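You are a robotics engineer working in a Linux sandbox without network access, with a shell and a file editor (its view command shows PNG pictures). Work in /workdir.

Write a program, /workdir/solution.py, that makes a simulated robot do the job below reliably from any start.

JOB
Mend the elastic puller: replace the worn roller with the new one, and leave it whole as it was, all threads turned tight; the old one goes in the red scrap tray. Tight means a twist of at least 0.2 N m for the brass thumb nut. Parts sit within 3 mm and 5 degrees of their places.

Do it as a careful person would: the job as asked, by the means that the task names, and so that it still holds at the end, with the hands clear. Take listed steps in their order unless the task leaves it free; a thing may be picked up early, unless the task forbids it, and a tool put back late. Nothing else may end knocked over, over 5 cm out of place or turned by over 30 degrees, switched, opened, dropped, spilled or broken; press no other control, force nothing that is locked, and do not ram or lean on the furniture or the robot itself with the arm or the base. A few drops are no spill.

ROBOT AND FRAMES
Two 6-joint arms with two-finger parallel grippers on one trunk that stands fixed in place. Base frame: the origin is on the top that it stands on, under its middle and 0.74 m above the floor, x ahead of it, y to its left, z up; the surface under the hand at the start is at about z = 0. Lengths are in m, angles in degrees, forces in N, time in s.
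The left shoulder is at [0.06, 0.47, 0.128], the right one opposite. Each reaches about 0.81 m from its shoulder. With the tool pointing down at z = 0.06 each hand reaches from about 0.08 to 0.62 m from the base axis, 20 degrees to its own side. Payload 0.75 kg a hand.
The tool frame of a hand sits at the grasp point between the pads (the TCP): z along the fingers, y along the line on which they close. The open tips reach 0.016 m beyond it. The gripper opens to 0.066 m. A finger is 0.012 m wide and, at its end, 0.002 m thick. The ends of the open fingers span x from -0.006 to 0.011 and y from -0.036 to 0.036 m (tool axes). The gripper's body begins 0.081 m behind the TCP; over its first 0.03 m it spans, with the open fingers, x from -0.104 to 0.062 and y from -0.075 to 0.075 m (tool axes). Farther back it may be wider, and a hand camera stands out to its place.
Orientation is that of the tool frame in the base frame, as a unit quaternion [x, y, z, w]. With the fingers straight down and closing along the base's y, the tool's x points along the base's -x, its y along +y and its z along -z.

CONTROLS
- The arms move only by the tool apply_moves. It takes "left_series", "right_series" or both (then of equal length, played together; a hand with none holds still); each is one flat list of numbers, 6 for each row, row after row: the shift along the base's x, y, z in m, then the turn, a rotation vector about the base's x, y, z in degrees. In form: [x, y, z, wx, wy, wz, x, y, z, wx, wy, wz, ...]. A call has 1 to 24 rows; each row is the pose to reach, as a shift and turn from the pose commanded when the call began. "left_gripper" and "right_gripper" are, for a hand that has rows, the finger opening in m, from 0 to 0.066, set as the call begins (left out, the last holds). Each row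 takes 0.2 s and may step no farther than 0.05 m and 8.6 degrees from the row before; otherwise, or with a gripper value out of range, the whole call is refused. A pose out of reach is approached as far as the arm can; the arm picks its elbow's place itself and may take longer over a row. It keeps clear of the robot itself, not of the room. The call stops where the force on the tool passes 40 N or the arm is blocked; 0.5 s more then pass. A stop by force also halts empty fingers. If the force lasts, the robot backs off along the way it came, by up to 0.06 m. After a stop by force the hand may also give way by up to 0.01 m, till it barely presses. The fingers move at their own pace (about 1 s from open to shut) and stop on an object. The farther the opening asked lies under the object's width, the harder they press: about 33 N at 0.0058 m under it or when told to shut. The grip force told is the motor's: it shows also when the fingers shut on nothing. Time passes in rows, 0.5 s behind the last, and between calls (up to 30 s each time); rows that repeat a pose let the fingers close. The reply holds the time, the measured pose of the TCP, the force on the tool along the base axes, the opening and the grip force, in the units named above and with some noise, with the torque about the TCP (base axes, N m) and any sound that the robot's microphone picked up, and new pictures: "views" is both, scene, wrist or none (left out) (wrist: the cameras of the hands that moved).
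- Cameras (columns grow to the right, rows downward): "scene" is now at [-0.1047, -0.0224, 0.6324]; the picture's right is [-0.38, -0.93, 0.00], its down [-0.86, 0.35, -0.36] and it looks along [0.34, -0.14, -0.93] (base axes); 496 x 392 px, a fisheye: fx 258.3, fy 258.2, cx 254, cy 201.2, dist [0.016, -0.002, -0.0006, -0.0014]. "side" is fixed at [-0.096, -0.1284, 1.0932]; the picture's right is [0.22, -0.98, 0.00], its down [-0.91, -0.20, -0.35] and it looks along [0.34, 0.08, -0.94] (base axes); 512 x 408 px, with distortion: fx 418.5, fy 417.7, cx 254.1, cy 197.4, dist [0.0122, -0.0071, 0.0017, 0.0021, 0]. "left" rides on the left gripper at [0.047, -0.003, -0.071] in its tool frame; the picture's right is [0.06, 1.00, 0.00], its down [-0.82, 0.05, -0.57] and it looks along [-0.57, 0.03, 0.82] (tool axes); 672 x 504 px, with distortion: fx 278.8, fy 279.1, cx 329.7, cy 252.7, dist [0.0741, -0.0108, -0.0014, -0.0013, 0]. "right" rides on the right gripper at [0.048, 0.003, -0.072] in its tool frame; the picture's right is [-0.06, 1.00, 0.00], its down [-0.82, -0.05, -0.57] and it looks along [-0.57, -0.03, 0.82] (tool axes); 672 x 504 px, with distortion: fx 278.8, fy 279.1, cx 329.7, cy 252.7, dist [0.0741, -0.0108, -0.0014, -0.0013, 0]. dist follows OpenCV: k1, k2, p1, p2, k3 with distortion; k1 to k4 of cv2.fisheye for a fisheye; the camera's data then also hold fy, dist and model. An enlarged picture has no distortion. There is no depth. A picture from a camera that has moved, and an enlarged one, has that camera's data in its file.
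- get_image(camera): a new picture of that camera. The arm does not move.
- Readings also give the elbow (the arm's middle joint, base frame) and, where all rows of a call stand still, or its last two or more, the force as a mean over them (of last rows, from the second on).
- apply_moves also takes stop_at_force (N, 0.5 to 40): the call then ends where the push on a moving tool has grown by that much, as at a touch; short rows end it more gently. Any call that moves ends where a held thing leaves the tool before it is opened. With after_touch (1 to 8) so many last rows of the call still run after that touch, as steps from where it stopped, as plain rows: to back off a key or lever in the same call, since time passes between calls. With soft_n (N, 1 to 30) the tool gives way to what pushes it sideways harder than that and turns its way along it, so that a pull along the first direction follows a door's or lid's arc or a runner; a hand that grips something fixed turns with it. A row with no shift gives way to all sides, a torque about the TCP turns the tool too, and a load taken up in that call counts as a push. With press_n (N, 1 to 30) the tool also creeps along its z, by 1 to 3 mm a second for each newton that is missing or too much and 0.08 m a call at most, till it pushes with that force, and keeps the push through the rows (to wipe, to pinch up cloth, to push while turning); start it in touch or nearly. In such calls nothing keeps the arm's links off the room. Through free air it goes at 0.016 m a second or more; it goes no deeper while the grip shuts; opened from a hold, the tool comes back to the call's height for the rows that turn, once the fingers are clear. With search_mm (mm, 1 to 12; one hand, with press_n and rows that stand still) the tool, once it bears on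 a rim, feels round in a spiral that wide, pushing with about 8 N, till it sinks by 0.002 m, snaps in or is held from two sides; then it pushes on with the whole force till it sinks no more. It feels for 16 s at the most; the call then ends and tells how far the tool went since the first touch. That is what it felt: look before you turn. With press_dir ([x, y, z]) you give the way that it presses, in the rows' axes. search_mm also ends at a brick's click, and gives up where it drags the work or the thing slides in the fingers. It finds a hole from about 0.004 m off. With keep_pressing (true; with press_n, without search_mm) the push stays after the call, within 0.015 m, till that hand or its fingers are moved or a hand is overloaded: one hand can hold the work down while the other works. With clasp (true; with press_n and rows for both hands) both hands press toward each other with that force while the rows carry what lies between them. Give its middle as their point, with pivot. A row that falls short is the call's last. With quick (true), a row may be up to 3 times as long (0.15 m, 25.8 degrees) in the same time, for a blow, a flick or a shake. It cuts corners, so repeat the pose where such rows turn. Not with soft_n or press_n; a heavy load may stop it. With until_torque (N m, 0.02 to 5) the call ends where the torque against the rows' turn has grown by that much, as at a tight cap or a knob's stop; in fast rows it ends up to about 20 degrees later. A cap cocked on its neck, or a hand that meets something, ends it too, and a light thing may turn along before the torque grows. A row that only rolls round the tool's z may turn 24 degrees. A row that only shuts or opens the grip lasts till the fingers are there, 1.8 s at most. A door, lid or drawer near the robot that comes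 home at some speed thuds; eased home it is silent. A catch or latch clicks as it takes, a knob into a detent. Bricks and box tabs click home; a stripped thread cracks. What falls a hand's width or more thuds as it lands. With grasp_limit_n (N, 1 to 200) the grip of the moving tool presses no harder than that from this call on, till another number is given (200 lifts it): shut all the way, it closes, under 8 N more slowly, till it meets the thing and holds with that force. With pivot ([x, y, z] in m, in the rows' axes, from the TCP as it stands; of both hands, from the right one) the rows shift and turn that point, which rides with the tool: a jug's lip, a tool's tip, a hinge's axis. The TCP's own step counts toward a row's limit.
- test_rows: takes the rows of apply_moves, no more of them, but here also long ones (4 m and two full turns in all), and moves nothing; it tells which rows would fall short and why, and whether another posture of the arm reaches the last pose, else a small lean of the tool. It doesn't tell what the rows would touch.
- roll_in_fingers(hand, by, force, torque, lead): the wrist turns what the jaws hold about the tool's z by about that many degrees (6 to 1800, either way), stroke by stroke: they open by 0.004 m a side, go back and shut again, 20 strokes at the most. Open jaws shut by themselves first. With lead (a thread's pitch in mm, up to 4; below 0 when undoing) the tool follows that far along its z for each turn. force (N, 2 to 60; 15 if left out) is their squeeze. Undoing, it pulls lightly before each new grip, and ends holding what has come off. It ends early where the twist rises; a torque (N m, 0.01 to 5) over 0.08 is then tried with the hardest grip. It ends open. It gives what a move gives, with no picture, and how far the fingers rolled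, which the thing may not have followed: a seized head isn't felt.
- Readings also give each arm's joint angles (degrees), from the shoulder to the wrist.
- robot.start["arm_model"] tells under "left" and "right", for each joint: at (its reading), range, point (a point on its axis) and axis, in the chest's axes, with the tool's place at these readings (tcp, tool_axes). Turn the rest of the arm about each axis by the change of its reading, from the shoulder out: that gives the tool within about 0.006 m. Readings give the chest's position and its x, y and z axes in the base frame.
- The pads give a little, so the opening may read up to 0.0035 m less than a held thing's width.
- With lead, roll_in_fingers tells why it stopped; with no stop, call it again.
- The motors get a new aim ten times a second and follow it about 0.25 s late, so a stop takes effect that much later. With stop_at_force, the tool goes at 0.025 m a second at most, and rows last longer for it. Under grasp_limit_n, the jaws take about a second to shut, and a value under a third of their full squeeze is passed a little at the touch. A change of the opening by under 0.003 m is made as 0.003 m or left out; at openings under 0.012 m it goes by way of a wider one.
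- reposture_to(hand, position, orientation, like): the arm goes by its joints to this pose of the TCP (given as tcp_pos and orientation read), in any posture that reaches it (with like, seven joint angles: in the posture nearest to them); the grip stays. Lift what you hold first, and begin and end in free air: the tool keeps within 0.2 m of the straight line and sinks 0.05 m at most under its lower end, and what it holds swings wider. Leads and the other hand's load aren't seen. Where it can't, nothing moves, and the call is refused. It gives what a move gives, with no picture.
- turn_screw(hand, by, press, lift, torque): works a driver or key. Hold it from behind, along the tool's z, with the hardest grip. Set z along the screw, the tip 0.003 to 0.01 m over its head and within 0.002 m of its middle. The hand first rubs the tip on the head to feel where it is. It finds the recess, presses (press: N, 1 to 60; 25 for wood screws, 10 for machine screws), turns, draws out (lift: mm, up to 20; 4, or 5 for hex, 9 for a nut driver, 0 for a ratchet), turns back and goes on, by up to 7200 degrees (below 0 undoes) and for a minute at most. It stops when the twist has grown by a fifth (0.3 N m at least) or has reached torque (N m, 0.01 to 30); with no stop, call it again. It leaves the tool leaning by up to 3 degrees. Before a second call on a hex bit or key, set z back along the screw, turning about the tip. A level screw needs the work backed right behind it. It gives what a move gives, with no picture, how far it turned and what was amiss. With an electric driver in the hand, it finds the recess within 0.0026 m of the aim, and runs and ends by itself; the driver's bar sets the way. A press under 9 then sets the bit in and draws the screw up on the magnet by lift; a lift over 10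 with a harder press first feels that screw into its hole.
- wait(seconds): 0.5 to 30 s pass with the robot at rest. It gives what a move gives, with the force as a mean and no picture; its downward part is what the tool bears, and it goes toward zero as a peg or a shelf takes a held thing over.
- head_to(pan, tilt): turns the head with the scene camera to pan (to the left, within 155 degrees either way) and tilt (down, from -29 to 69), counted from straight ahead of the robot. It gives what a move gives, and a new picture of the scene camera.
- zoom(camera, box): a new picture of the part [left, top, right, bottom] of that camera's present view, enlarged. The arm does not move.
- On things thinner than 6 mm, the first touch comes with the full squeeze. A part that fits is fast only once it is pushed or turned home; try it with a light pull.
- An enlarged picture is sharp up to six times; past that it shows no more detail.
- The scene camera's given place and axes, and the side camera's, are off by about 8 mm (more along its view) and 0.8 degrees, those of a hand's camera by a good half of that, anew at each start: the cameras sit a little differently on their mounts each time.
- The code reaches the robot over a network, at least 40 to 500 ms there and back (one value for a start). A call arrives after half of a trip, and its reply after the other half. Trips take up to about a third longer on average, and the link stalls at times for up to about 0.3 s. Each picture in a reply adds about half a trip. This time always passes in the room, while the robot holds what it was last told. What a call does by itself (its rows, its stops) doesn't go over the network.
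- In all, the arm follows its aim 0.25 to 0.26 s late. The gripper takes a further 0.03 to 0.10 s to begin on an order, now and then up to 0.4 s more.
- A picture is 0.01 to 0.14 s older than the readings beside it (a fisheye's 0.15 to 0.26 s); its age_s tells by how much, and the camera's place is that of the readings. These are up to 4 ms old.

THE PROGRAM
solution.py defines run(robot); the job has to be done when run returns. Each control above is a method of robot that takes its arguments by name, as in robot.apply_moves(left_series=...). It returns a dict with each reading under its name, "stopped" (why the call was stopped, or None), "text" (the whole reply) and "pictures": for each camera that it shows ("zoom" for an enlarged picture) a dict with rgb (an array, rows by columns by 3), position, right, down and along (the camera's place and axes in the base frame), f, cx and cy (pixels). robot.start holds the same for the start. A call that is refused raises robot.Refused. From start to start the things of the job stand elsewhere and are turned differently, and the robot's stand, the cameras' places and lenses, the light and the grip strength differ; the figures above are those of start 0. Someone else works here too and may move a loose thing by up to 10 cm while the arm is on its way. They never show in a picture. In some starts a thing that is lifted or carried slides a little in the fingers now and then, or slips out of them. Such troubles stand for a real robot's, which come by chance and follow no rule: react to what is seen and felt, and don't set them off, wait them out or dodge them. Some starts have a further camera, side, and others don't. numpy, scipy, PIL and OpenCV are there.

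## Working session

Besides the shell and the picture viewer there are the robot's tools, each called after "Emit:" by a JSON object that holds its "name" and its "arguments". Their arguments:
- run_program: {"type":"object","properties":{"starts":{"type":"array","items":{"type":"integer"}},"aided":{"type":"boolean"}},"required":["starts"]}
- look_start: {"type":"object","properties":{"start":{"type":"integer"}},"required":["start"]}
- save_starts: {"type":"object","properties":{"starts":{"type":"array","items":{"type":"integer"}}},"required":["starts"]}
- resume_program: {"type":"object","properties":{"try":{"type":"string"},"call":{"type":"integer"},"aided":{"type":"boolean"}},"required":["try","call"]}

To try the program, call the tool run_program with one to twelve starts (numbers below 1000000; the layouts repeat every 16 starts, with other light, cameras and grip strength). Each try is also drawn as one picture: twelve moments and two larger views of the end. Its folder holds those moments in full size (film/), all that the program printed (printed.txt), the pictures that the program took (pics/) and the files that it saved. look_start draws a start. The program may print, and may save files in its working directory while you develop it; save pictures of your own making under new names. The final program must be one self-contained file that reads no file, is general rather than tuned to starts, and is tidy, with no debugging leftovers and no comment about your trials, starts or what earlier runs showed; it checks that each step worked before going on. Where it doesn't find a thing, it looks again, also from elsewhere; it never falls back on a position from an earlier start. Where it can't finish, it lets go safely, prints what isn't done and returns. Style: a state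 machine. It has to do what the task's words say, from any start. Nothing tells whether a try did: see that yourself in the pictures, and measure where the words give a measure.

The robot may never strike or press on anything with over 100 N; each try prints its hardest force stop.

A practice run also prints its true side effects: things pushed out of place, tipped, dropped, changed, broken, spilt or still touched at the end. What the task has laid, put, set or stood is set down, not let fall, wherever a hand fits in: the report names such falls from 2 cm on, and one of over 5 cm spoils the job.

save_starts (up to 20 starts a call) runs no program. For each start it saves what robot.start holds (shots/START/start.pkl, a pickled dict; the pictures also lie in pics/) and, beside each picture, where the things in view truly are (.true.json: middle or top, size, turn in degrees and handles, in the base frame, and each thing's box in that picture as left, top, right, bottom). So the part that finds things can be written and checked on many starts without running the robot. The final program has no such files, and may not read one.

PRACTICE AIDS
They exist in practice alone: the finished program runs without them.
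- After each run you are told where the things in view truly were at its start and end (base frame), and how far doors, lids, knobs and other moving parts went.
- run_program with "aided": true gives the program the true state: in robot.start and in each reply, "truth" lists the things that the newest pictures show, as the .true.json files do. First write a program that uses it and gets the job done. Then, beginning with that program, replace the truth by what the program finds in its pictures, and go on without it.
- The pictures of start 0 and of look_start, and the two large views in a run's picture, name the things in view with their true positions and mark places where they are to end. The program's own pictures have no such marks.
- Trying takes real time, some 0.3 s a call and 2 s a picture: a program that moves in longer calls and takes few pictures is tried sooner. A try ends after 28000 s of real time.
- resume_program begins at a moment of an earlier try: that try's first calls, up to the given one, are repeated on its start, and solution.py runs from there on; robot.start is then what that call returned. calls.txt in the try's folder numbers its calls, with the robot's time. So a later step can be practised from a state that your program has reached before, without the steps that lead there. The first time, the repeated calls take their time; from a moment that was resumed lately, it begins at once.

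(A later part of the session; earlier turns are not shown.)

```bash
cd /workdir && cat src/10_geometry.py src/20_models.py
```

```text
from copy import copy
from itertools import combinations, product

import cv2
import numpy as np
from scipy.spatial import ConvexHull, cKDTree
from scipy.spatial.transform import Rotation

# ---------------------------------------------------------------- geometry
# Lengths are in mm, poses are 4x4 matrices, small motions are [shift, rotation vector].

DEG = np.pi / 180
DOWN = np.diag([-1.0, 1.0, -1.0])
UP = np.array([0.0, 0.0, 1.0])
norm = np.linalg.norm


def rot(vector):
    return cv2.Rodrigues(np.asarray(vector, float))[0]


def rotvec(matrix):
    return Rotation.from_matrix(matrix).as_rotvec()


def pose(place=(0, 0, 0), turn=np.eye(3)):
    out = np.eye(4)
    out[:3, :3], out[:3, 3] = turn, place
    return out


def inv(frame):
    return pose(-frame[:3, :3].T @ frame[:3, 3], frame[:3, :3].T)


def carry(frame, points):
    return np.asarray(points, float) @ frame[:3, :3].T + frame[:3, 3]


def upright(x, y, z=0.0, yaw=0.0):
    return pose((x, y, z), rot(UP * yaw * DEG))


def hand_down(x, y, z, yaw):
    """Tool pose with the fingers straight down; at yaw 0 they close along the base's y."""
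    return pose((x, y, z), rot(UP * yaw * DEG) @ DOWN)


def yaw_of(frame):
    return np.arctan2(-frame[0, 1], frame[1, 1]) / DEG


def tilt_of(frame):
    return np.arccos(np.clip(frame[2, 2], -1, 1)) / DEG


def lean_of(tool):
    """How far a tool leans about the line on which its fingers close; above zero its camera's side is up."""
    return np.arctan2(tool[2, 0], -tool[2, 2]) / DEG


def tipped(angle, axis=(0, 1, 0)):
    return pose(turn=rot(np.multiply(axis, angle * DEG)))


def wrap(angle, period=360.0):
    return (angle + period / 2) % period - period / 2


def raised(frame, height):
    return pose(frame[:3, 3] + UP * height, frame[:3, :3])


def at_height(frame, z):
    return raised(frame, z - frame[2, 3])


def backed(tool, way):
    """A tool's pose on its way out: back along its fingers at first, then straight up."""
    along = min(way, 45.0)
    return raised(tool @ pose(-UP * along), way - along)


def moved(frame, motion):
    """The frame after a small motion given in its own axes."""
    return frame @ pose(motion[:3], rot(motion[3:]))


def motion_to(frame, other):
    step = inv(frame) @ other
    return np.r_[step[:3, 3], rotvec(step[:3, :3])]


def spread(shift, turn):
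    """Information matrix of a pose that is known to so many mm and degrees."""
    return np.diag(1 / np.r_[np.broadcast_to(shift, 3), np.broadcast_to(turn, 3) * DEG] ** 2)


class Solid:
    """A convex lump that hides what lies behind it."""

    def __init__(self, corners):
        self.corners = np.asarray(corners, float)
        self.planes = np.unique(ConvexHull(self.corners).equations.round(5), axis=0)

    def hides(self, eye, points, margin):
        start = points @ self.planes[:, :3].T + self.planes[:, 3] - margin
        rate = (eye - points) @ self.planes[:, :3].T
        rate[np.abs(rate) < 1e-9] = 1e-9
        at = -start / rate
        enter = np.where(rate < 0, at, 0).max(1).clip(0)
        leave = np.where(rate > 0, at, 1).min(1).clip(None, 1)
        return enter < leave

    def distance(self, points):
        return (points @ self.planes[:, :3].T + self.planes[:, 3]).max(1)


class Shape:
    """A rigid thing as solids, and the edges by which it is recognised.

    Of a `plain` one only the contour is sure to show, and the curves whose numbers are in `marks`.
    A fit is sound if it finds more than the share `enough` of those edges.
    """

    def __init__(self, plain=False, marks=(), enough=0.6):
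        self.solids, self.curves, self.barrels = [], [], []
        self.plain, self.marks, self.enough = plain, marks, enough

    def line(self, a, b, step=2.0):
        a, b = np.array(a, float), np.array(b, float)
        count = max(2, int(norm(b - a) / step + 0.37))
        share = (np.arange(count)[:, None] + 0.5) / count
        self.curves.append((a + share * (b - a), np.tile((b - a) / norm(b - a), (count, 1))))
        return self

    def ring(self, radius, z, x=0.0, y=0.0):
        angle = np.linspace(0, 2 * np.pi, 24 if radius < 7 else 64, endpoint=False)
        cos, sin, zero = np.cos(angle), np.sin(angle), 0 * angle
        self.curves.append((np.c_[x + radius * cos, y + radius * sin, z + zero], np.c_[-sin, cos, zero]))
        return self

    def cylinder(self, radius, low, high, x=0.0, y=0.0, edges=("top", "foot", "sides")):
        angle = np.linspace(0, 2 * np.pi, 24, endpoint=False)
        self.solids.append(Solid([(x + radius * np.cos(a), y + radius * np.sin(a), z)
                                  for a in angle for z in (low, high)]))
        if "top" in edges:
            self.ring(radius, high, x, y)
        if "foot" in edges:
            self.ring(radius, low, x, y)
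        if "sides" in edges:
            self.barrels.append((x, y, radius, low, high))
        return self

    def rectangle(self, xs, ys, z, corner=1.5, step=2.0):
        for x in xs:
            self.line((x, min(ys) + corner, z), (x, max(ys) - corner, z), step)
        for y in ys:
            self.line((min(xs) + corner, y, z), (max(xs) - corner, y, z), step)
        return self

    def box(self, xs, ys, zs):
        self.solids.append(Solid([(x, y, z) for x in xs for y in ys for z in zs]))
        return self

    def plus(self, other, at):
        """This shape together with another one that is shifted by `at`."""
        both, at = Shape(), np.asarray(at, float)
        both.solids = self.solids + [Solid(s.corners + at) for s in other.solids]
        both.curves = self.curves + [(p + at, t) for p, t in other.curves]
        both.barrels = self.barrels + [(x + at[0], y + at[1], r, lo + at[2], hi + at[2])
                                       for x, y, r, lo, hi in other.barrels]
        return both

    def outline(self, eye):
        """Points, tangents and curve numbers of all edges, the barrels' sides as seen from `eye`."""
        curves = list(self.curves)
        for x, y, radius, low, high in self.barrels:
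            away = max(np.hypot(eye[0] - x, eye[1] - y), radius)
            count = max(2, int((high - low) / 1.5 + 0.37))
            zs = low + (np.arange(count) + 1) / (count + 1) * (high - low)
            for side in (-1, 1):
                angle = np.arctan2(eye[1] - y, eye[0] - x) + side * np.arccos(radius / away)
                points = np.c_[0 * zs + x + radius * np.cos(angle), 0 * zs + y + radius * np.sin(angle), zs]
                curves.append((points, np.tile(UP, (count, 1))))
        numbers = np.concatenate([np.full(len(p), i) for i, (p, _) in enumerate(curves)])
        return np.vstack([p for p, _ in curves]), np.vstack([t for _, t in curves]), numbers

    def hides(self, eye, points, margin):
        hidden = np.zeros(len(points), bool)
        for solid in self.solids:
            hidden |= solid.hides(eye, points, margin)
        return hidden

    def distance(self, points):
        return np.min([solid.distance(points) for solid in self.solids], axis=0)


# ---------------------------------------------------------------- the things, as they are made
# The world's frame is the puller's own: origin on the bench under the shaft, y along the bridge,
# the idler on the -x side. A loose thing has its origin in the middle of its underside.

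STUD_Y, STUD_TOP, SHAFT_TOP, PLATE_TOP, PULLER_TOP = 54.0, 124.1, 130.0, 63.5, 137.0
TRAY_FLOOR = 4.0
STROKE_LEAD = 1.04
TIP, PAD_X, PAD_Z = 16.0, 3.7, 11.0
WIDE_OPEN = 66.0


def frame_shape():
    shape, xs, ys, feet, square = Shape(), (-51.55, 33.6), (-75.25, 75.25), (-46.0, 28.0), (-5.0, 5.0)
    shape.box(xs, ys, (54.4, PLATE_TOP)).rectangle(xs, ys, PLATE_TOP, 3, 2.5).rectangle(xs, ys, 54.4, 3, 3)
    shape.cylinder(10.9, PLATE_TOP, 89.9, -33.0, edges=["top"]).cylinder(8.0, PLATE_TOP, 65.3, edges=["top"])
    shape.box(square, square, (65.3, 89.1)).rectangle(square, square, 89.1, 0.8, 1.5)
    shape.cylinder(3.9, 91.0, SHAFT_TOP - 1.5, edges=["sides"]).cylinder(2.83, SHAFT_TOP - 1.5, SHAFT_TOP, edges=["top"])
    for side in (-1, 1):
        shape.cylinder(2.65, PLATE_TOP, 94.0, -28.3, side * 44.0, edges=["top", "sides"])
        shape.cylinder(7.83, PLATE_TOP, 106.0, 0, side * STUD_Y, edges=["top", "sides"])
        shape.cylinder(3.82, 106.0, STUD_TOP - 1, 0, side * STUD_Y, edges=["sides"])
        shape.cylinder(3.02, STUD_TOP - 1, STUD_TOP, 0, side * STUD_Y, edges=["top"])
        shape.box(feet, (side * 68, side * 75.25), (0, 54.4)).box(feet, (side * 68, side * 94.1), (0, 4))
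        shape.line((feet[0] + 2, side * 94.1, 4), (feet[1] - 2, side * 94.1, 4), 4)
        for x in feet:
            shape.line((x, side * 80, 4), (x, side * 93, 4), 4)
        for x in (-36.6, 16.0):
            shape.cylinder(5.0, 4, 9.7, x, side * 84.3, edges=[]).ring(2.15, 9.7, x, side * 84.3)
    return shape


def wheel_shape():
    shape = Shape(plain=True, marks=[0], enough=0.42).ring(4.3, 0)
    return shape.cylinder(14.86, 0, 16.5).cylinder(13.5, 16.5, 18, edges=["top"])


def nut_shape():
    shape = Shape().cylinder(7.5, 0, 8.2, edges=["foot", "sides"]).cylinder(12.67, 8.2, 17.7, edges=["foot", "sides"])
    return shape.cylinder(12.5, 17.7, 18, edges=["top"]).ring(4.46, 18).ring(4.46, 0)


def bridge_shape():
    shape, xs, ys = Shape(), (-13, 13), (-68, 68)
    shape.box(xs, ys, (0, 10)).rectangle(xs, ys, 10, 7).rectangle(xs, ys, 0, 7)
    for z in (0, 10):
        shape.ring(4.36, z).ring(4.23, z, 0, STUD_Y).ring(4.23, z, 0, -STUD_Y)
    return shape


def flange_shape():
    shape = Shape(plain=True, enough=0.42).cylinder(23.0, 0.4, 11.3, edges=["foot", "sides"])
    return shape.cylinder(22.6, 0, 12, edges=["top"]).ring(4.5, 12).ring(4.5, 0)


def roller_shape(radius, edges):
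    shape, bore = Shape().cylinder(radius, 0.5, 25.3, edges=edges), (-5.2, 5.2)
    for z in (0, 26):
        shape.ring(13.15, z).rectangle(bore, bore, z, 0.8, 1.0)
    return shape.cylinder(19.45, 0, 26, edges=["top"])


def tray_shape():
    shape, xs, ys = Shape(plain=True), (-54.7, 54.7), (-45.0, 45.0)
    shape.box(xs, ys, (0, 0.5)).rectangle(xs, ys, 30, 8, 3).rectangle(xs, ys, 0, 8, 4)
    for side in (-1, 1):
        shape.box((side * 52, side * 54.7), ys, (0, 30)).box(xs, (side * 42.3, side * 45), (0, 30))
    return shape


def finger_shape(width):
    shape = Shape()
    for side in (-1, 1):
        def at(x, y, z):
            return x, side * (width / 2 + y), z
        shape.line(at(7.6, -0.07, TIP), at(-0.2, -0.07, TIP), 0.5)
        shape.line(at(-1.18, -0.07, TIP), at(-21.61, 5.58, -40), 1.7)
        shape.line(at(8.59, 1.91, TIP), at(14.71, 14.72, -14), 1.2)
    return shape


def finger_corners(width, side):
    tip = [(-1.2, 0, TIP), (8.6, 0, TIP), (8.6, 2, TIP), (-1.2, 2, TIP)]
    root = [(-29, 7, -60), (21, 7, -60), (24, 34, -60), (-29, 34, -60)]
    return np.array([(x, side * (width / 2 + y), z) for x, y, z in tip + root])


def finger_bulk(width):
    """What the fingers hide from the hand's camera."""
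    shape = Shape()
    for side in (-1, 1):
        shape.solids.append(Solid(finger_corners(width, side)))
        shape.box((-29, 22), (side * (width / 2 + 16), side * 90), (-62, -20))
    return shape


def hand_points(width):
    """Points on the skin of the fingers, the rail, the housing, the camera and the wrist, in the tool's frame."""
    points = [(x, y, z) for x in (-35, 35) for y in (-35, 35) for z in range(-230, -100, 20)]
    for side in (-1, 1):
        corners = finger_corners(width, side)
        for share in (0, 0.06, 0.13, 0.22, 0.33, 0.45, 0.6, 0.8, 1):
            ring = corners[:4] + share * (corners[4:] - corners[:4])
            points += [*ring, *(ring + np.roll(ring, 1, 0)) / 2]
    for xs, ys, zs in (((-33, 33), (-75, 75), [-81]), ((-104, -45), (-28, 28), [-81, -125]), ((38, 62), (-12, 14), [-65])):
        xs, ys = (np.linspace(a, b, int((b - a) / 10) + 2) for a, b in (xs, ys))
        points += [(x, y, z) for x in xs for y in ys for z in zs]
    return np.array(points)


class Thing:
    """Something loose, which looks the same when turned by `period`.

    `pose` is where it was last seen, or None. Until that is `sure`, it may as well be at one of the `other_poses`.
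    """

    def __init__(self, name, shape, colour, half, height, period):
        self.name, self.shape, self.colour = name, shape, colour
        self.half, self.height, self.period = np.broadcast_to(half, 2), height, period
        self.corners = np.vstack([solid.corners for solid in shape.solids])
        self.core = 0.8 * self.corners + 0.1 * height * UP
        self.pose, self.sure, self.other_poses, self.left_at = None, False, [], np.eye(4)

    def spot(self, place):
        """The level frame that lies under the thing's middle and touches it from below."""
        middle = carry(place, UP * self.height / 2)
        return upright(*middle[:2], carry(place, self.corners)[:, 2].min(), yaw_of(place))

    def stood(self, attitude, spot):
        """The thing's pose when it stands on a spot in this attitude."""
        place = spot @ attitude
        return pose((spot - self.spot(place))[:3, 3]) @ place


class Part(Thing):
    """A part of the puller. It is gripped with the TCP at `grasp`; `home` is its place, on a pin that ends at `pin_top`.

    It is `fitted` while it is on that pin, `lift` over its place, and `fast` once it is seated or tight there.
    A `two_faced` one may go either side up.
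    """

    def __init__(self, name, shape, colour, half, height, period, grasp, home, pin_top, two_faced=True):
        super().__init__(name, shape, colour, half, height, period)
        self.grasp, self.home, self.pin_top, self.two_faced = grasp, upright(*home), pin_top, two_faced
        self.width = 2 * self.half[0]
        self.opening = self.width + (9 if period == 90 else 12)
        self.fitted, self.lift, self.fast = True, 0.0, True

    def attitudes(self, step):
        """The ways in which it may lie, about `step` degrees apart, in groups of one tilt."""
        if self.period == 180:
            tilts = [tipped(pitch, (1, 0, 0)) for pitch in range(-60, 61, step)] + [tipped(roll) for roll in (-45, 45, 90)]
            return [[upright(0, 0, 0, yaw) @ tilt for yaw in range(-18, 19, 6)] for tilt in tilts]
        groups = [[upright(0, 0, 0, yaw) for yaw in range(0, self.period + 1, 6)]]
        for tilt in range(step, (90 if self.two_faced else 180) + 1, step):
            yaws = np.linspace(0, 360, 1 + int(360 * np.sin(tilt * DEG) / step), endpoint=False)
            groups.append([upright(0, 0, 0, yaw) @ tipped(tilt) for yaw in yaws])
        return groups

    def grasp_at(self, place, spin, swing=0.0):
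        """The tool's pose for gripping the part at a place: turned by `spin` about its axis and by `swing` off that axis."""
        pad = np.array([PAD_X if abs(swing) > 1 else self.grasp[0], 0, PAD_Z])
        tool = place @ hand_down(0, 0, self.grasp[1] - PAD_Z, spin) @ tipped(swing) @ pose(-pad)
        tips = carry(tool, [finger_corners(self.opening, side)[:4] for side in (-1, 1)])
        return raised(tool, max(0, self.spot(place)[2, 3] + 2 - tips[..., 2].min()))

    def grasps(self, place, leans):
        """Tool poses for gripping it with these leans: a list of (swing, poses), the smallest swing first."""
        if self.period == 180:
            spins = (-90, 90)
        elif abs(place[2, 2]) > 0.96:
            spins = range(-180, 180, 15)
        else:
            spins = np.arctan2(place[2, 1], place[2, 0]) / DEG + np.array([0, 180])
        groups = {}
        for spin in spins:
            for lean in leans:
                swing = wrap(lean - lean_of(place @ hand_down(0, 0, 0, spin)))
                groups.setdefault(5 * round(abs(swing) / 5), []).append(self.grasp_at(place, spin, swing))
        return sorted(groups.items())


def make_parts():
    """The wheel, two nuts, the bridge, the flange, the worn roller and the new one."""
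    parts = [Part("hand wheel", wheel_shape(), "black", 14.9, 18, 0, (2.0, 18), (0, 0, 119), SHAFT_TOP, False)]
    for name, y in (("right thumb nut", -STUD_Y), ("left thumb nut", STUD_Y)):
        parts.append(Part(name, nut_shape(), "yellow", 12.7, 18, 0, (0.0, 23), (0, y, 116), STUD_TOP, False))
    parts.append(Part("bridge", bridge_shape(), "blue", (13, 68), 10, 180, (3.0, 18), (0, 0, 106), SHAFT_TOP))
    parts.append(Part("flange", flange_shape(), "white", 23, 12, 0, (2.5, 18), (0, 0, 92), SHAFT_TOP))
    parts.append(Part("worn roller", roller_shape(19.45, ["foot"]), "brown", 19.5, 26, 90, (2.0, 28), (0, 0, 66), SHAFT_TOP))
    parts.append(Part("new roller", roller_shape(19.95, ["foot", "sides"]), "orange", 20, 26, 90, (2.0, 28), (0, 0, 66), SHAFT_TOP))
    parts[-1].fitted = parts[-1].fast = False
    return parts
```

```bash
cd /workdir && cat src/40_arm.py
```

```text
# ---------------------------------------------------------------- the arm

class Setback(Exception):
    """A step did not work as planned."""


class Chain:
    """The right arm's joints, as the robot describes them."""

    JOINTS = [0, 1, 3, 4, 5, 6]

    def __init__(self, start):
        model, chest = start["arm_model"]["right"], np.array(start["chest position"])
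        self.home = np.array(model["at"])[self.JOINTS] * DEG
        self.limits = np.array(model["range"])[self.JOINTS] * DEG
        self.points = (np.array(model["point"])[self.JOINTS] + chest) * 1000
        axes = np.array(model["axis"])[self.JOINTS]
        self.axes = axes / norm(axes, axis=1)[:, None]
        self.tool = pose((model["tcp"] + chest) * 1000, Rotation.from_matrix(np.transpose(model["tool_axes"])).as_matrix())
        self.axes[5] = self.tool[:3, 2] * np.sign(self.axes[5] @ self.tool[:3, 2])
        self.points[5] = self.tool[:3, 3]
        self.wrist = carry(inv(self.tool), self.points[4])
        self.stretch = norm(self.points[2] - self.points[1]) + norm(self.points[4] - self.points[2])

    def spare(self, tool):
        """How much farther the wrist could get from the shoulder."""
        return self.stretch - norm(carry(tool, self.wrist) - self.points[1])

    def forward(self, joints):
        """The tool's pose and the Jacobian."""
        link, axes, points = np.eye(4), [], []
        for axis, point, angle in zip(self.axes, self.points, joints - self.home):
            axes.append(link[:3, :3] @ axis)
            points.append(carry(link, point))
            turn = rot(axis * angle)
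            link = link @ pose(point - turn @ point, turn)
        tool = link @ self.tool
        return tool, np.vstack([np.cross(axes, tool[:3, 3] - points).T, np.transpose(axes)])

    def inverse(self, goal, joints):
        for _ in range(40):
            tool, jacobian = self.forward(joints)
            step = np.linalg.lstsq(jacobian, np.r_[(goal - tool)[:3, 3], rotvec(goal[:3, :3] @ tool[:3, :3].T)], None)[0]
            joints = joints + step / max(1.0, np.abs(step).max() / 0.4)
            if np.abs(step).max() < 1e-4:
                return joints
        raise Setback("a pose is out of the arm's reach")


class Calibration:
    """Kalman filter for what the readings leave out: joint offsets, sag, the camera's seat and the base's place."""

    UNITS = np.r_[[DEG] * 8, [1] * 3, [DEG] * 3, [1] * 3, [DEG] * 3]
    DOUBT = np.r_[1, 0.7, 0.7, 3.5, 3.5, 4, 0.15, 0.15, [6] * 3, [0.6] * 3, 15, 15, 2, 0.1, 0.1, 3]
    DRIFT = np.r_[[0.003] * 3, [0.008] * 3, [0] * 8, [0.03] * 3, [0] * 3]

    def __init__(self, chain, seat, base):
        self.chain, self.told_seat, self.told_base = chain, seat, base
        self.errors, self.doubt = np.zeros(20), np.diag((self.DOUBT * self.UNITS) ** 2)

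    def seat(self, errors=None):
        errors = self.errors if errors is None else errors
        return pose(self.told_seat[:3, 3] + errors[8:11], rot(errors[11:14]) @ self.told_seat[:3, :3])

    def base(self, errors=None):
        errors = self.errors if errors is None else errors
        return pose(errors[14:17], rot(errors[17:20])) @ self.told_base

    def offsets(self, joints, errors):
        levers = -self.chain.forward(joints)[1][2, 1:3]
        return errors[:6] + np.r_[0, errors[6:8] * (levers / [430, 330] - 1), 0, 0, 0]

    def tool(self, joints, errors=None):
        """Where the tool truly is in the world at these joint readings."""
        errors = self.errors if errors is None else errors
        return self.base(errors) @ self.chain.forward(joints + self.offsets(joints, errors))[0]

    def joints(self, tool, near):
        """The joint readings at which the tool truly has this pose."""
        true = self.chain.inverse(inv(self.base()) @ tool, near + self.errors[:6])
        return true - self.offsets(true - self.errors[:6], self.errors)

    def slopes(self, predict):
        now = predict(self.errors)
        return now, np.array([motion_to(now, predict(self.errors + 1e-3 * unit * e)) / (1e-3 * unit)
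                              for unit, e in zip(self.UNITS, np.eye(20))]).T

    def expect(self, predict, noise):
        """A pose that the filter predicts, and its information matrix."""
        now, slopes = self.slopes(predict)
        return now, np.linalg.inv(4 * (slopes @ self.doubt @ slopes.T + noise))

    def learn(self, predict, fit, noise):
        before = self.errors
        self.doubt = self.doubt + np.diag((self.DRIFT * self.UNITS) ** 2)
        noise = noise + np.linalg.inv(fit.info + spread(100, 30))
        for _ in range(3):
            now, slopes = self.slopes(predict)
            gain = self.doubt @ slopes.T @ np.linalg.inv(slopes @ self.doubt @ slopes.T + noise)
            self.errors = before + gain @ (motion_to(now, fit.seen) + slopes @ (self.errors - before))
        self.doubt = self.doubt - gain @ slopes @ self.doubt
        self.doubt = (self.doubt + self.doubt.T) / 2


class Hand:
    """Moves the right hand to true poses in spite of the joints' friction.

    A joint that turns trails its aim by its `band` and rests `bias` off it; both are learnt from free moves.
    """

    BAND = np.array([0.28, 0.65, 0.38, 0.16, 0.16, 0.3]) * DEG
    SPARE = 12.0
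    SHAKE = [1.5, -1.4, 1.3, -1.2, 1.1, -1.0, 0.9, -0.8]

    def __init__(self, robot):
        self.robot, self.chain = robot, Chain(robot.start)
        seat = inv(self.told_tool(robot.start)) @ View(robot.start["pictures"]["right"]).told
        self.calibration = Calibration(self.chain, seat, np.eye(4))
        self.bias, self.band = np.zeros(6), self.BAND.copy()
        self.doubt = np.tile(np.diag([0.6, 0.08]) ** 2 * DEG ** 2, (6, 1, 1))
        self.note(robot.start)
        self.aim = self.joints

    @staticmethod
    def told_tool(reply):
        return pose(np.array(reply["right_tcp_pos"]) * 1000, Rotation.from_quat(reply["right_orientation"]).as_matrix())

    @property
    def tool(self):
        return self.calibration.tool(self.joints)

    @property
    def width(self):
        return self.reply["right_width"] * 1000

    @property
    def twist(self):
        """The torque that resists a clockwise turn, with the wrist's friction in it."""
        return self.reply["right_torque"][2]

    @property
    def push(self):
        return self.reply["right_ft_force"][2]

    def holds(self):
        return self.width > 5 and self.reply["right_finger_force"] > 5

    def heard(self, sound):
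        return any(line.startswith("heard") and sound in line for line in self.reply["text"].splitlines())

    def note(self, reply):
        self.reply = reply
        self.joints = self.chain.inverse(self.told_tool(reply), np.array(reply["right_joint angles"])[Chain.JOINTS] * DEG)
        return reply

    def call(self, control, **arguments):
        try:
            return self.note(getattr(self.robot, control)(**arguments))
        except self.robot.Refused as refusal:
            raise Setback(f"{control} was refused: {refusal}") from refusal

    def lose_aim(self):
        """After the robot has steered by itself, all that is known of its aim is that it is near the tool."""
        self.aim = self.joints - self.bias
        self.doubt[:, 0, 0] += (2 * self.BAND) ** 2

    def send(self, aims, width=None, **options):
        """Plays a list of joint aims as rows; tells whether they ran to their end."""
        if width is not None:
            options["right_gripper"] = float(np.clip(width, 0, WIDE_OPEN)) / 1000
        rows = []
        for before, aim in zip([self.aim, *aims], aims):
            step = self.chain.forward((before + aim) / 2)[1] @ (aim - before)
            most = 16 if np.abs(aim - before)[:5].max() < 1e-9 else 8
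            count = int(max(1, np.ceil(norm(step[:3]) / 45), np.ceil(norm(step[3:]) / (most * DEG))))
            rows += [before + (aim - before) * (i + 1) / count for i in range(count)]
        while rows:
            origin, series = self.chain.forward(self.aim)[0], []
            for aim in rows[:24]:
                if np.abs(aim - self.aim).sum() > 170 * DEG and series:
                    break
                row = self.chain.forward(aim)[0]
                series += [*(row - origin)[:3, 3] / 1000, *rotvec(row[:3, :3] @ origin[:3, :3].T) / DEG]
            self.call("apply_moves", right_series=[round(float(v), 6) for v in series], **options)
            self.aim, rows = rows[len(series) // 6 - 1], rows[len(series) // 6:]
            if self.reply["stopped"]:
                self.lose_aim()
                return False
        return True

    def take_aim(self):
        """In free air: sets the robot's own aim to a pose that is known exactly."""
        tool = self.chain.forward(self.aim)[0]
        like = [float(a) for a in np.insert(self.aim, 2, 0) / DEG]
        self.call("reposture_to", hand="right", position=(tool[:3, 3] / 1000).tolist(), like=like,
                  orientation=Rotation.from_matrix(tool[:3, :3]).as_quat().tolist())

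    def roll(self, angle, **options):
        """Turns the last joint alone, to this reading."""
        return self.send([np.r_[self.aim[:5], angle * DEG]], **options)

    def spare(self, tool):
        return self.chain.spare(inv(self.calibration.base()) @ tool)

    def heading(self, tool):
        wrist = carry(inv(self.calibration.base()) @ tool, self.chain.wrist) - self.chain.points[1]
        return np.arctan2(wrist[1], wrist[0]) / DEG

    def last_joint(self, tool):
        """About what the last joint reads at this pose, in degrees."""
        return wrap(self.heading(tool) - yaw_of(inv(self.calibration.base()) @ tool))

    def reaches(self, tool):
        """Whether the arm gets to a pose with its joints well inside their ranges."""
        if self.spare(tool) < self.SPARE or abs(self.last_joint(tool)) > 158:
            return False
        if tilt_of(tool) > 172:
            return True
        try:
            joints = self.calibration.joints(tool, np.r_[self.heading(tool), 10, 80, 0, 85, self.last_joint(tool)] * DEG)
        except Setback:
            return False
        inside = np.minimum(joints - self.chain.limits[:, 0], self.chain.limits[:, 1] - joints).min() > 8 * DEG
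        return inside and joints[4] > 20 * DEG and abs(joints[3]) < 100 * DEG

    def route(self, corners, step):
        """Joint readings along straight lines through these poses; the lines dip where they leave the arm's reach."""
        route, here, last = [self.joints], self.tool, self.last_joint(self.tool)
        for corner in corners:
            shift, spin = (corner - here)[:3, 3], yaw_of(corner) - yaw_of(here)
            lean = rotvec(corner[:3, :3] @ (rot(UP * spin * DEG) @ here[:3, :3]).T)
            roll = self.last_joint(corner) - last
            spin = wrap(spin + roll) - roll
            count = int(max(1, np.ceil(norm(shift) / step), np.ceil((abs(spin) + norm(lean) / DEG) / 6.5)))
            for share in np.arange(1, count + 1) / count:
                tool = pose(here[:3, 3] + share * shift, rot(share * lean) @ rot(UP * share * spin * DEG) @ here[:3, :3])
                while self.spare(tool) < self.SPARE - 3 and tool[2, 3] > 60:
                    tool = raised(tool, -1)
                route.append(self.calibration.joints(tool, route[-1]))
            here, last = corner, last + roll
        return np.array(route)

    def drive(self, route, free=True, least=0.03 * DEG, **options):
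        """Follows a route of joint readings with each turning joint aimed ahead by its band, and ends unstrained."""
        begin, way, aims = self.joints, np.zeros(6), []
        for before, joints in zip(route, route[1:]):
            way = np.where(np.abs(joints - before) > least, np.sign(joints - before), way)
            aims.append(joints - self.bias + way * self.band)
        if not self.send(aims + [aims[-1]] * 2 + [route[-1] - self.bias], **options):
            return False
        self.doubt[:, 0, 0] += (0.02 * np.abs(route[-1] - begin).max()) ** 2 + (0.01 * DEG) ** 2
        for j in np.flatnonzero(way) if free else []:
            miss, slope = self.joints[j] - route[-1][j], np.array([1, -way[j]])
            gain = self.doubt[j] @ slope / (slope @ self.doubt[j] @ slope + (0.12 * DEG) ** 2)
            self.bias[j] += gain[0] * miss
            self.band[j] = np.clip(self.band[j] + gain[1] * miss, 0.4 * self.BAND[j], 2 * self.BAND[j])
            self.doubt[j] -= np.outer(gain, slope @ self.doubt[j])
        return True

    def glide(self, *corners, step=25.0, free=True, **options):
        if not self.drive(self.route(corners, step), free, **options):
            raise Setback("a move was stopped: " + str(self.reply["stopped"]))

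    def shake(self, wiggle=0.0):
        """A dying tremor about the aim, which frees the joints from their friction; the wrist may wiggle with it."""
        aim, tremor = self.aim, self.band * [1, 1, -1, 1, -1, 1]
        rolls = wiggle * np.sin(np.arange(1, len(self.SHAKE) + 1) * 2 * np.pi / len(self.SHAKE))
        return self.send([aim + size * tremor + np.eye(6)[5] * roll for size, roll in zip(self.SHAKE, rolls)] + [aim])

    def settle(self):
        """In free air: finds out anew where the joints rest."""
        self.shake()
        self.bias = self.joints - self.aim
        self.doubt[:, 0, :] = self.doubt[:, :, 0] = 0
        self.doubt[:, 0, 0] = (0.15 * DEG) ** 2

    def go(self, goal, across=1.0, upward=1.5, turn=0.7, point=(0, 0, 0), step=25.0, tries=12):
        """Goes to a pose in free air and corrects until a point of the tool meets it within these mm and degrees."""
        for _ in range(tries + 1):
            tool = self.tool
            miss = np.r_[carry(goal, point) - carry(tool, point), rotvec(goal[:3, :3] @ tool[:3, :3].T)]
            if norm(miss[:2]) < across and abs(miss[2]) < upward and norm(miss[3:]) < turn * DEG:
                return True
            if norm(miss[:3]) > 5 or norm(miss[3:]) > 2 * DEG:
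                self.glide(goal, step=step)
            else:
                self.nudge(miss, [across, across, upward, *[turn * DEG] * 3], point)
        return False

    def nudge(self, motion, leeway, point, free=True):
        """A small motion of a point of the tool, in the world's axes, by as few joints as the leeway allows."""
        turn = self.calibration.base()[:3, :3]
        jacobian = self.chain.forward(self.joints + self.calibration.errors[:6])[1]
        shifts, turns = turn @ jacobian[:3], turn @ jacobian[3:]
        shifts = shifts + np.cross(turns.T, self.tool[:3, :3] @ np.asarray(point, float)).T
        leeway = np.array(leeway)
        steps = self.fewest_turns(np.vstack([shifts, turns]) / leeway[:, None], motion / leeway)
        if not self.drive(np.array([self.joints, self.joints + steps]), free, least=1e-6):
            raise Setback("a move was stopped: " + str(self.reply["stopped"]))

    @staticmethod
    def fewest_turns(jacobian, miss):
        """Joint steps that mend a miss; as each joint that turns adds scatter, as few as will do."""
        best, cost = np.zeros(6), np.inf
        for pick in range(1, 64):
            used = [j for j in range(6) if pick >> j & 1]
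            steps = np.linalg.lstsq(jacobian[:, used], miss, None)[0]
            total = norm(jacobian[:, used] @ steps - miss) ** 2 + 0.3 * norm(jacobian[:, used] * 0.08 * DEG) ** 2
            if total < cost:
                best, cost = np.zeros(6), total
                best[used] = steps
        return best

    def grip(self, width, limit=200.0):
        self.send([self.aim] * 3, width, grasp_limit_n=limit)

    def look(self):
        """A new picture of the hand's camera. Its told place is a second reading of the joints."""
        view = View(self.robot.get_image(camera="right")["pictures"]["right"])
        again = self.chain.inverse(view.told @ inv(self.calibration.told_seat), self.joints)
        self.joints = 0.3 * self.joints + 0.7 * again
        return view
```

```bash
cd /workdir && cat src/50_scene.py
```

```text
# ---------------------------------------------------------------- finding things by their colour

HUES = {"red": (5, 24, 0.35, 9), "orange": (-45, 18, 0.45, 9), "brown": (-35, 25, 0.2, -0.3),
        "yellow": (-82, 18, 0.4, 9), "blue": (140, 35, 0.3, 9)}
BENCH_TO_GREY = np.array([0.10, 0.125, 0.0])


def bench_tint(views):
    """The commonest greenish tint in the part of these views that the fingers leave free."""
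    samples = np.vstack([view.tints[:view.height // 3:3, ::3].reshape(-1, 3) for view in views])
    green = (-samples[:, :2].mean(1)).clip(0.01, 0.15)
    counts, reds, blues = np.histogram2d(*samples[:, :2].T, 120, [(-0.6, 0.6)] * 2, weights=green ** 2)
    red, blue = np.unravel_index(cv2.GaussianBlur(counts, (0, 0), 1.5).argmax(), counts.shape)
    return np.median(samples[norm(samples[:, :2] - [reds[red], blues[blue]], axis=1) < 0.04], axis=0)


def coloured(tint, colour):
    """Which of these tints, taken relative to the bench's, are of a colour."""
    if colour == "bench":
        return (tint[..., :2].mean(-1) < 0.04) & (np.abs(tint[..., 0] - tint[..., 1]) < 0.16) & (tint[..., 2] > -1.3)
    red, blue, light = np.moveaxis(tint - BENCH_TO_GREY, -1, 0)
    strength = np.hypot(red, blue)
    if colour == "white":
        return (strength < 0.1) & (light > -0.4)
    if colour == "black":
        return (strength < 0.16) & (red + blue > -0.12) & (light < -0.3)
    hue, leeway, least, lightest = HUES[colour]
    return (np.abs(wrap(np.arctan2(blue, red) / DEG - hue)) < leeway) & (strength > least) & (light < lightest)


def level_grid(xs, ys, z, cell):
    """Points of a level grid; its rows run along x and its columns along y."""
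    x, y = np.meshgrid(np.arange(*xs, cell), np.arange(*ys, cell), indexing="ij")
    return np.dstack([x, y, 0 * x + z]).astype(float)


def within(points, half):
    """Which points lie over a disc or, where `half` has two sizes, over a rectangle."""
    if half[0] == half[1]:
        return norm(points[..., :2], axis=-1) <= half[0]
    return (np.abs(points[..., :2]) <= half).all(-1)


def footprint(half, yaw, cell, size):
    span = (-size * cell, size * cell + 0.1)
    return within(level_grid(span, span, 0, cell) @ rot(UP * yaw * DEG), half).astype(np.float32)


def stripes(mask, cell):
    """What of a mask belongs to stripes and fields that are longer than any round part."""
    lines = (footprint(np.array([cell / 2, 38]), yaw, cell, 13).astype(np.uint8) for yaw in range(0, 180, 10))
    return np.max([cv2.morphologyEx(mask.astype(np.uint8), cv2.MORPH_OPEN, line) for line in lines], 0)


def likely_places(mask, cell, half, count):
    """Where a mask fills a footprint and not its surroundings: a list of (merit, row, column, yaw)."""
    half, merits = np.array(half, float), []
    size, yaws = int((norm(half) + 19) / cell), [0] if half[0] == half[1] else range(-90, 90, 6)
    for yaw in yaws:
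        inner = footprint(half, yaw, cell, size)
        outer = footprint(half + 13, yaw, cell, size) - footprint(half + 5, yaw, cell, size)
        kernel = inner / inner.sum() - 0.6 * outer / outer.sum()
        merits.append(cv2.filter2D(mask.astype(np.float32), -1, kernel, borderType=cv2.BORDER_CONSTANT))
    best, turn, places = np.max(merits, 0), np.argmax(merits, 0), []
    for _ in range(count):
        _, merit, _, (column, row) = cv2.minMaxLoc(best)
        places.append((merit, row, column, yaws[turn[row, column]]))
        cv2.circle(best, (column, row), int(half.max() / cell) + 2, -1, -1)
    return places


def puller_guesses(view, puller):
    """Poses in the base frame where a view from the head shows something like the puller, the likeliest first."""
    grid = level_grid((60, 600), (-500, 300), 113, 3)
    pixels = view.project(carry(inv(view.told), grid.reshape(-1, 3))).reshape(*grid.shape[:2], 2)
    colours = view.sample(view.smooth, pixels) + 20
    blue = ((np.log(colours[..., 2] / colours[..., 0]) - 0.3) / 0.5).clip(0, 1) * view.shows(pixels)
    fits = [search(view, puller, [inv(view.told) @ upright(*grid[row, column, :2], 0, yaw + flip)], spread([15, 15, 8], [1, 1, 6]), 6)
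            for merit, row, column, yaw in likely_places(blue, 3, (13, 45), 3) if merit > 0.15 for flip in (0, 180)]
    places = [view.told @ fit.seen for fit in sorted(fits, key=lambda fit: -fit.share) if fit.share > 0.5]
    return [upright(*place[:2, 3], 0, yaw_of(place)) for place in places]


# ---------------------------------------------------------------- what is known of the bench

class Scene:
    """The puller, its parts, the tray, and a map of the bench round them.

    Its views are those of the hand's camera, with their `camera` pose in the world and the hand's `covers`.
    """

    CELL, XS, YS = 3.0, (-420, 330), (-450, 360)
    GAP = 28.0

    def __init__(self):
        self.frame, self.parts, self.built = frame_shape(), make_parts(), {}
        self.tray = Thing("scrap tray", tray_shape(), "red", (54.7, 45), 30, 180)
        self.grid = level_grid(self.XS, self.YS, 0, self.CELL)
        self.bare, self.heights = np.zeros(self.grid.shape[:2], bool), np.zeros(self.grid.shape[:2])
        self.robot, self.tint = None, None

    def puller(self, but=None):
        """The frame with the parts that are on it."""
        fitted = tuple(part.fitted and part is not but for part in self.parts)
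        if fitted not in self.built:
            shape = self.frame
            for part in (part for part, on in zip(self.parts, fitted) if on):
                shape = shape.plus(part.shape, part.home[:3, 3])
            self.built[fitted] = shape
        return self.built[fitted]

    def loose(self, but=None):
        """The things that lie about at known places."""
        things = [self.tray] + [part for part in self.parts if not part.fitted]
        return [thing for thing in things if thing.pose is not None and thing is not but]

    def covers(self, view, but):
        world = inv(view.camera)
        others = [(thing.shape, world @ thing.pose, 0.0) for thing in self.loose(but)]
        return view.covers + [(self.puller(but), world, 0.0)] + others

    def hides(self, eye, points, but):
        hidden = self.puller().hides(eye, points, -0.5)
        for thing in self.loose(but):
            hidden |= thing.shape.hides(carry(inv(thing.pose), eye), carry(inv(thing.pose), points), -0.5)
        return hidden

    def over_tray(self, points, margin=0.0):
        return self.tray.pose is not None and within(carry(inv(self.tray.pose), points), self.tray.half - margin)

    def in_tray(self, place, margin=0.0):
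        return self.over_tray(place[:3, 3], margin)

    def suits(self, thing, tint, points):
        """Which of these tints, seen at these points, suit a thing. In the tray, brass mirrors the red and looks orange."""
        return coloured(tint, thing.colour) | (coloured(tint, "orange") & (thing.colour == "yellow" and self.over_tray(points)))

    def footprints(self, margin, but=None):
        taken = within(self.grid + [9, 0, 0], np.array([43, 94]) + margin)
        for thing in self.loose(but):
            taken |= within(carry(inv(thing.spot(thing.pose)), self.grid), thing.half + margin)
        return taken

    def tints_at(self, view, z, covers=None):
        """A view's tints, relative to the bench's, laid out on the map at height z; and where they count."""
        small = self.grid[::2, ::2].reshape(-1, 3) + UP * z
        ahead = carry(inv(view.camera), small)
        open_ = view.shows(view.project(ahead)) & (ahead[:, 2] > 0.55 * norm(ahead, axis=1))
        open_[open_] = ~covered(ahead[open_], covers or view.covers + [(self.puller(), inv(view.camera), 1.0)])
        open_ = open_.reshape(self.grid[::2, ::2].shape[:2]).repeat(2, 0).repeat(2, 1)
        pixels = view.project(carry(inv(view.camera), self.grid.reshape(-1, 3) + UP * z))
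        return view.sample(view.tints, pixels.reshape(*open_.shape, 2)) - self.tint, open_

    def chart(self, views):
        """Maps where the bench is bare. Tape counts as bare."""
        self.tint = bench_tint(views) if self.tint is None else self.tint
        self.bare[:] = False
        for view in views:
            tint, open_ = self.tints_at(view, 0)
            flat = (open_ & (coloured(tint, "bench") | coloured(tint, "yellow"))).astype(np.uint8)
            flat = cv2.morphologyEx(cv2.medianBlur(flat, 3), cv2.MORPH_CLOSE, np.ones((3, 3)))
            self.bare |= cv2.morphologyEx(flat, cv2.MORPH_OPEN, np.ones((5, 5))) > 0
        _, labels, sizes, _ = cv2.connectedComponentsWithStats((self.bare | self.footprints(10)).astype(np.uint8))
        self.bare &= sizes[labels, cv2.CC_STAT_AREA] > 1000

    def raise_heights(self):
        """What is neither bare nor known is taken to rise steeply from its rim, as a leaning leaflet does."""
        strange = ~(self.bare | self.footprints(14))
        depth = cv2.distanceTransform(strange.astype(np.uint8), cv2.DIST_L2, 3) * self.CELL
        self.heights = (2.0 * depth).clip(0, 270)

    def cell_of(self, points):
        index = ((points[..., :2] - [self.XS[0], self.YS[0]]) / self.CELL).round().astype(int)
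        return tuple(np.moveaxis(index.clip(0, np.array(self.bare.shape) - 1), -1, 0))

    def gap(self, points, but):
        """How near these points come to a known thing."""
        gaps = [self.puller(but).distance(points).min(), self.robot.distance(points).min()]
        return min(gaps + [thing.shape.distance(carry(inv(thing.pose), points)).min() for thing in self.loose(but)])

    def clearance(self, points, but):
        """How near these points come to anything but the bench."""
        heights = self.heights[self.cell_of(points)]
        return min(self.gap(points, but), np.where(heights > 12, 0.45 * (points[:, 2] - heights), 99).min())

    def colour_share(self, thing, place, views):
        """How much of what these views would show of a thing at a place has its colour."""
        points, right, total = carry(place, thing.core), 0, 0
        for view in views:
            ahead = carry(inv(view.camera), points)
            pixels = view.project(ahead)
            open_ = view.shows(pixels) & (ahead[:, 2] > 25) & ~covered(ahead, self.covers(view, thing))
            right += (self.suits(thing, view.sample(view.tints, pixels[None])[0] - self.tint, points) & open_).sum()
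            total += open_.sum()
        return right / max(total, 5)

    def borne_out(self, thing, view, fit):
        """Whether a fit has enough edges. Brass mirrors what is round it, so fewer will do where its colour is right."""
        if fit.sound or thing.colour != "yellow" or fit.share < 0.45:
            return fit.sound
        return self.colour_share(thing, view.camera @ fit.seen, [view]) > 0.8

    def locate(self, thing, view, guess, shift, radius):
        """Fits a thing near a guessed pose, whose height and tilt it keeps; gives its pose in the world and the fit."""
        spin = {0: 0, 90: 45, 180: 6}[thing.period] if tilt_of(guess) < 20 else 0
        axes = np.kron(np.eye(2), guess[:3, :3])
        prior = axes.T @ spread((shift, shift, 0.7), (0.7, 0.7, 6)) @ axes
        guesses = spun(inv(view.camera) @ guess, range(-spin, spin + 1, 6))
        fit = search(view.by_redness() if thing is self.tray else view, thing.shape, guesses, prior, radius, self.covers(view, thing))
        seen = view.camera @ fit.seen
        turn = rot(UP * rotvec(seen[:3, :3] @ guess[:3, :3].T)[2])
        return pose((*seen[:2, 3], guess[2, 3]), turn @ guess[:3, :3]), fit

    def any_way(self, part, view, spot, step, radius):
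        """Fits a part that lies about a spot in an unknown attitude; gives a pose and a fit for each tilt."""
        world, covers = inv(view.camera), self.covers(view, part)
        fits = [search(view, part.shape, [world @ part.stood(attitude, spot) for attitude in group], spread(6, 8), radius, covers, 2)
                for group in part.attitudes(step)]
        return [(view.camera @ fit.seen, fit) for fit in fits]

    def examine(self, part, views):
        """The pose near a part's last one, in any attitude, that suits two close views best; None if none suits both."""
        found, last = [], part.spot(part.pose)
        for first, second in (views, views[::-1]):
            near = [spot for _, spot in self.patches(part, first) if 5 < norm((spot - last)[:3, 3]) < 35]
            for place, fit in (option for spot in [last] + near[:1] for option in self.any_way(part, first, spot, 15, 35)):
                if self.borne_out(part, first, fit):
                    there = search(second, part.shape, [inv(second.camera) @ place], 0.1 * fit.info + spread(6, 8), 8,
                                   self.covers(second, part), 2)
                    place = second.camera @ there.seen
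                    back = Fit(first, part.shape, inv(first.camera) @ place, spread(0.2, 0.2), self.covers(first, part), (2.5, 1.5))
                    if self.borne_out(part, second, there) and self.borne_out(part, first, back) and self.stands_free(part, place):
                        found.append((there.count * there.share + back.count * back.share, place))
        return self.settled(part, max(found, key=lambda entry: entry[0])[1]) if found else None

    def settled(self, part, place):
        """A part that is nearly flat is taken to be flat, and one near the bench or the tray's floor to lie on it."""
        spot = part.spot(place)
        level = TRAY_FLOOR if self.in_tray(spot) else 0.0
        spot = at_height(spot, level) if abs(spot[2, 3] - level) < 3 else spot
        if part.two_faced and tilt_of(place) > 90:
            place = place @ tipped(180)
        flat = abs(wrap(tilt_of(place), 180)) < 5
        return part.stood(tipped(180 * round(tilt_of(place) / 180)) if flat else pose(turn=(inv(spot) @ place)[:3, :3]), spot)

    def stands_free(self, thing, place):
        """Whether a thing could be at this place: in no part, and with bench or known things round it."""
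        middle = carry(place, [UP * thing.height / 2])
        for other in self.parts if thing is not self.tray else []:
            there = other.home if other.fitted else other.pose
            if other is not thing and there is not None and other.shape.distance(carry(inv(there), middle))[0] < 3:
                return False
        local = carry(inv(thing.spot(place)), self.grid)
        rim = within(local, thing.half + 24) & ~within(local, thing.half + 12)
        return (self.bare | self.footprints(6, thing))[rim].mean() > 0.4

    def patches(self, thing, view):
        """Where a view shows a thing's colour and size on the bench, in the tray or on the puller: a list of (merit, spot)."""
        found = []
        for level in (0,) if thing is self.tray else (0, PLATE_TOP, 105):
            tint, open_ = self.tints_at(view, level + thing.height * (0.6 if thing is self.tray else 0.9))
            open_ &= level == 0 or within(self.grid + [9, 0, 0], np.array([43, 75]) + thing.half[1])
            mask = self.suits(thing, tint, self.grid) & open_
            if thing.period != 180:
                mask = mask - 0.7 * stripes(mask, self.CELL)
            for merit, row, column, yaw in likely_places(mask, self.CELL, thing.half, 4):
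                spot = upright(*self.grid[row, column, :2], level, yaw)
                if merit > 0.25:
                    found.append((merit, raised(spot, TRAY_FLOOR) if self.in_tray(spot) else spot))
        return found

    def sightings(self, thing, view):
        """Poses in which a view seems to show a thing: a list of (merit, pose)."""
        found = []
        for merit, spot in self.patches(thing, view):
            if thing is self.tray:
                options = [self.locate(thing, view, guess, 8, 10) for guess in spun(spot, (0, 90))]
            else:
                options = self.any_way(thing, view, spot, 30, 10)
            found += [((fit.share + fit.all_round) * fit.count ** 0.25 * merit ** 0.5, place) for place, fit in options
                      if fit.share > 0.55 and fit.count > 30 and self.stands_free(thing, place)]
        return found

    def candidates(self, thing, views):
        """Distinct poses in which a thing may lie, the likeliest first. All views that show a pose have a say on it."""
        places = []
        for merit, place in sorted((entry for view in views for entry in self.sightings(thing, view)), key=lambda entry: -entry[0]):
            if all(norm((thing.spot(place) - thing.spot(other))[:2, 3]) > 25 for _, other in places):
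                places.append((merit * self.colour_share(thing, place, views) ** 0.5, place))
        return [place for merit, place in sorted(places, key=lambda entry: -entry[0]) if merit > 1]

    def is_still_there(self, thing, views):
        fits = (self.locate(thing, view, thing.pose, 1, 2) for view in views)
        return any(fit.share > 0.7 and fit.count > 30 and norm((place - thing.pose)[:3, 3]) < 3 for place, fit in fits)

    def find(self, things, views):
        """Maps the bench and looks for those of the things that are not where they were; gives those that no view shows."""
        lost = [thing for thing in things if thing.pose is None or not thing.sure or not self.is_still_there(thing, views)]
        for thing in lost:
            thing.pose, thing.sure = None, False
        self.chart(views)
        for thing in lost:
            thing.pose, *thing.other_poses = self.candidates(thing, views)[:4] or [None]
        self.raise_heights()
        self.tell_apart([thing for thing in lost if thing.pose is not None])
        return [thing for thing in lost if thing.pose is None]

    @staticmethod
    def tell_apart(things):
        """Of two things or two ends that look alike, each is taken to be the one that has moved least."""
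        def way(thing, other):
            return norm((thing.left_at - other.pose)[:3, 3])

        for a, b in combinations(things, 2):
            if a.colour == b.colour and way(a, b) + way(b, a) < way(a, a) + way(b, b):
                a.pose, b.pose = b.pose, a.pose
        for thing in things:
            if thing.period == 180 and abs(wrap(yaw_of(thing.pose) - yaw_of(thing.left_at))) > 90:
                thing.pose = thing.pose @ upright(0, 0, 0, 180)

    def lift_of(self, part, view):
        """How high over its place a view shows a part on its pin; None if it does not show it there."""
        turns = range(-45, 45, 15) if part.period == 90 else [0]
        lifts = np.arange(0, part.pin_top - part.home[2, 3] + 2, 4)
        guesses = [inv(view.camera) @ part.home @ upright(0, 0, lift, turn) for lift in lifts for turn in turns]
        prior = spread((0.6, 0.6, 30), (0.7, 0.7, 40 if part.period == 90 else 3))
        fit = search(view, part.shape, guesses, prior, 3, self.covers(view, part), 5)
        place = inv(part.home) @ view.camera @ fit.seen
        return place[2, 3] if fit.share > 0.6 and norm(place[:2, 3]) < 2.5 and place[2, 3] > -2 else None

    def is_clear(self, view, part, place):
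        """Whether a view shows bare bench round a place; the map takes note of what is not."""
        tint, open_ = self.tints_at(view, 0, [(shape, where, 4.0) for shape, where, _ in self.covers(view, part)])
        spot = open_ & within(carry(inv(part.spot(place)), self.grid), part.half + 16)
        taken = (spot & ~coloured(tint, "bench") & ~coloured(tint, "yellow")).astype(np.uint8)
        taken = cv2.morphologyEx(taken, cv2.MORPH_OPEN, np.ones((3, 3))) > 0
        self.bare &= ~taken
        return not taken.any()

    def tray_spots(self):
        shifts = sorted(((x, y) for x in (0, -12, 12, -24, 24) for y in (0, -12, 12)), key=norm)
        return [self.tray.pose @ pose((x, y, TRAY_FLOOR)) for x, y in shifts]

    def parking_spots(self, part):
        """Spots at which a part would stand free on the bench, the nearest to the puller first."""
        taken = (~self.bare | self.footprints(0, part)).astype(np.float32)
        size, places = int((norm(part.half) + 1.5 * self.GAP) / self.CELL), []
        for yaw in (0, 90) if part.period == 180 else (0,):
            kernel = footprint(part.half + self.GAP, yaw, self.CELL, size)
            free = cv2.filter2D(taken, -1, kernel, borderType=cv2.BORDER_REPLICATE) < 3
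            places += [(x, y, yaw) for x, y, _ in self.grid[::4, ::4][free[::4, ::4]]]
        places.sort(key=lambda place: np.hypot(*place[:2]) + 1.5 * max(place[0] + 20, 0) + 1.5 * max(place[1] - 40, 0))
        return [upright(x, y, 0, yaw) for x, y, yaw in places]
```

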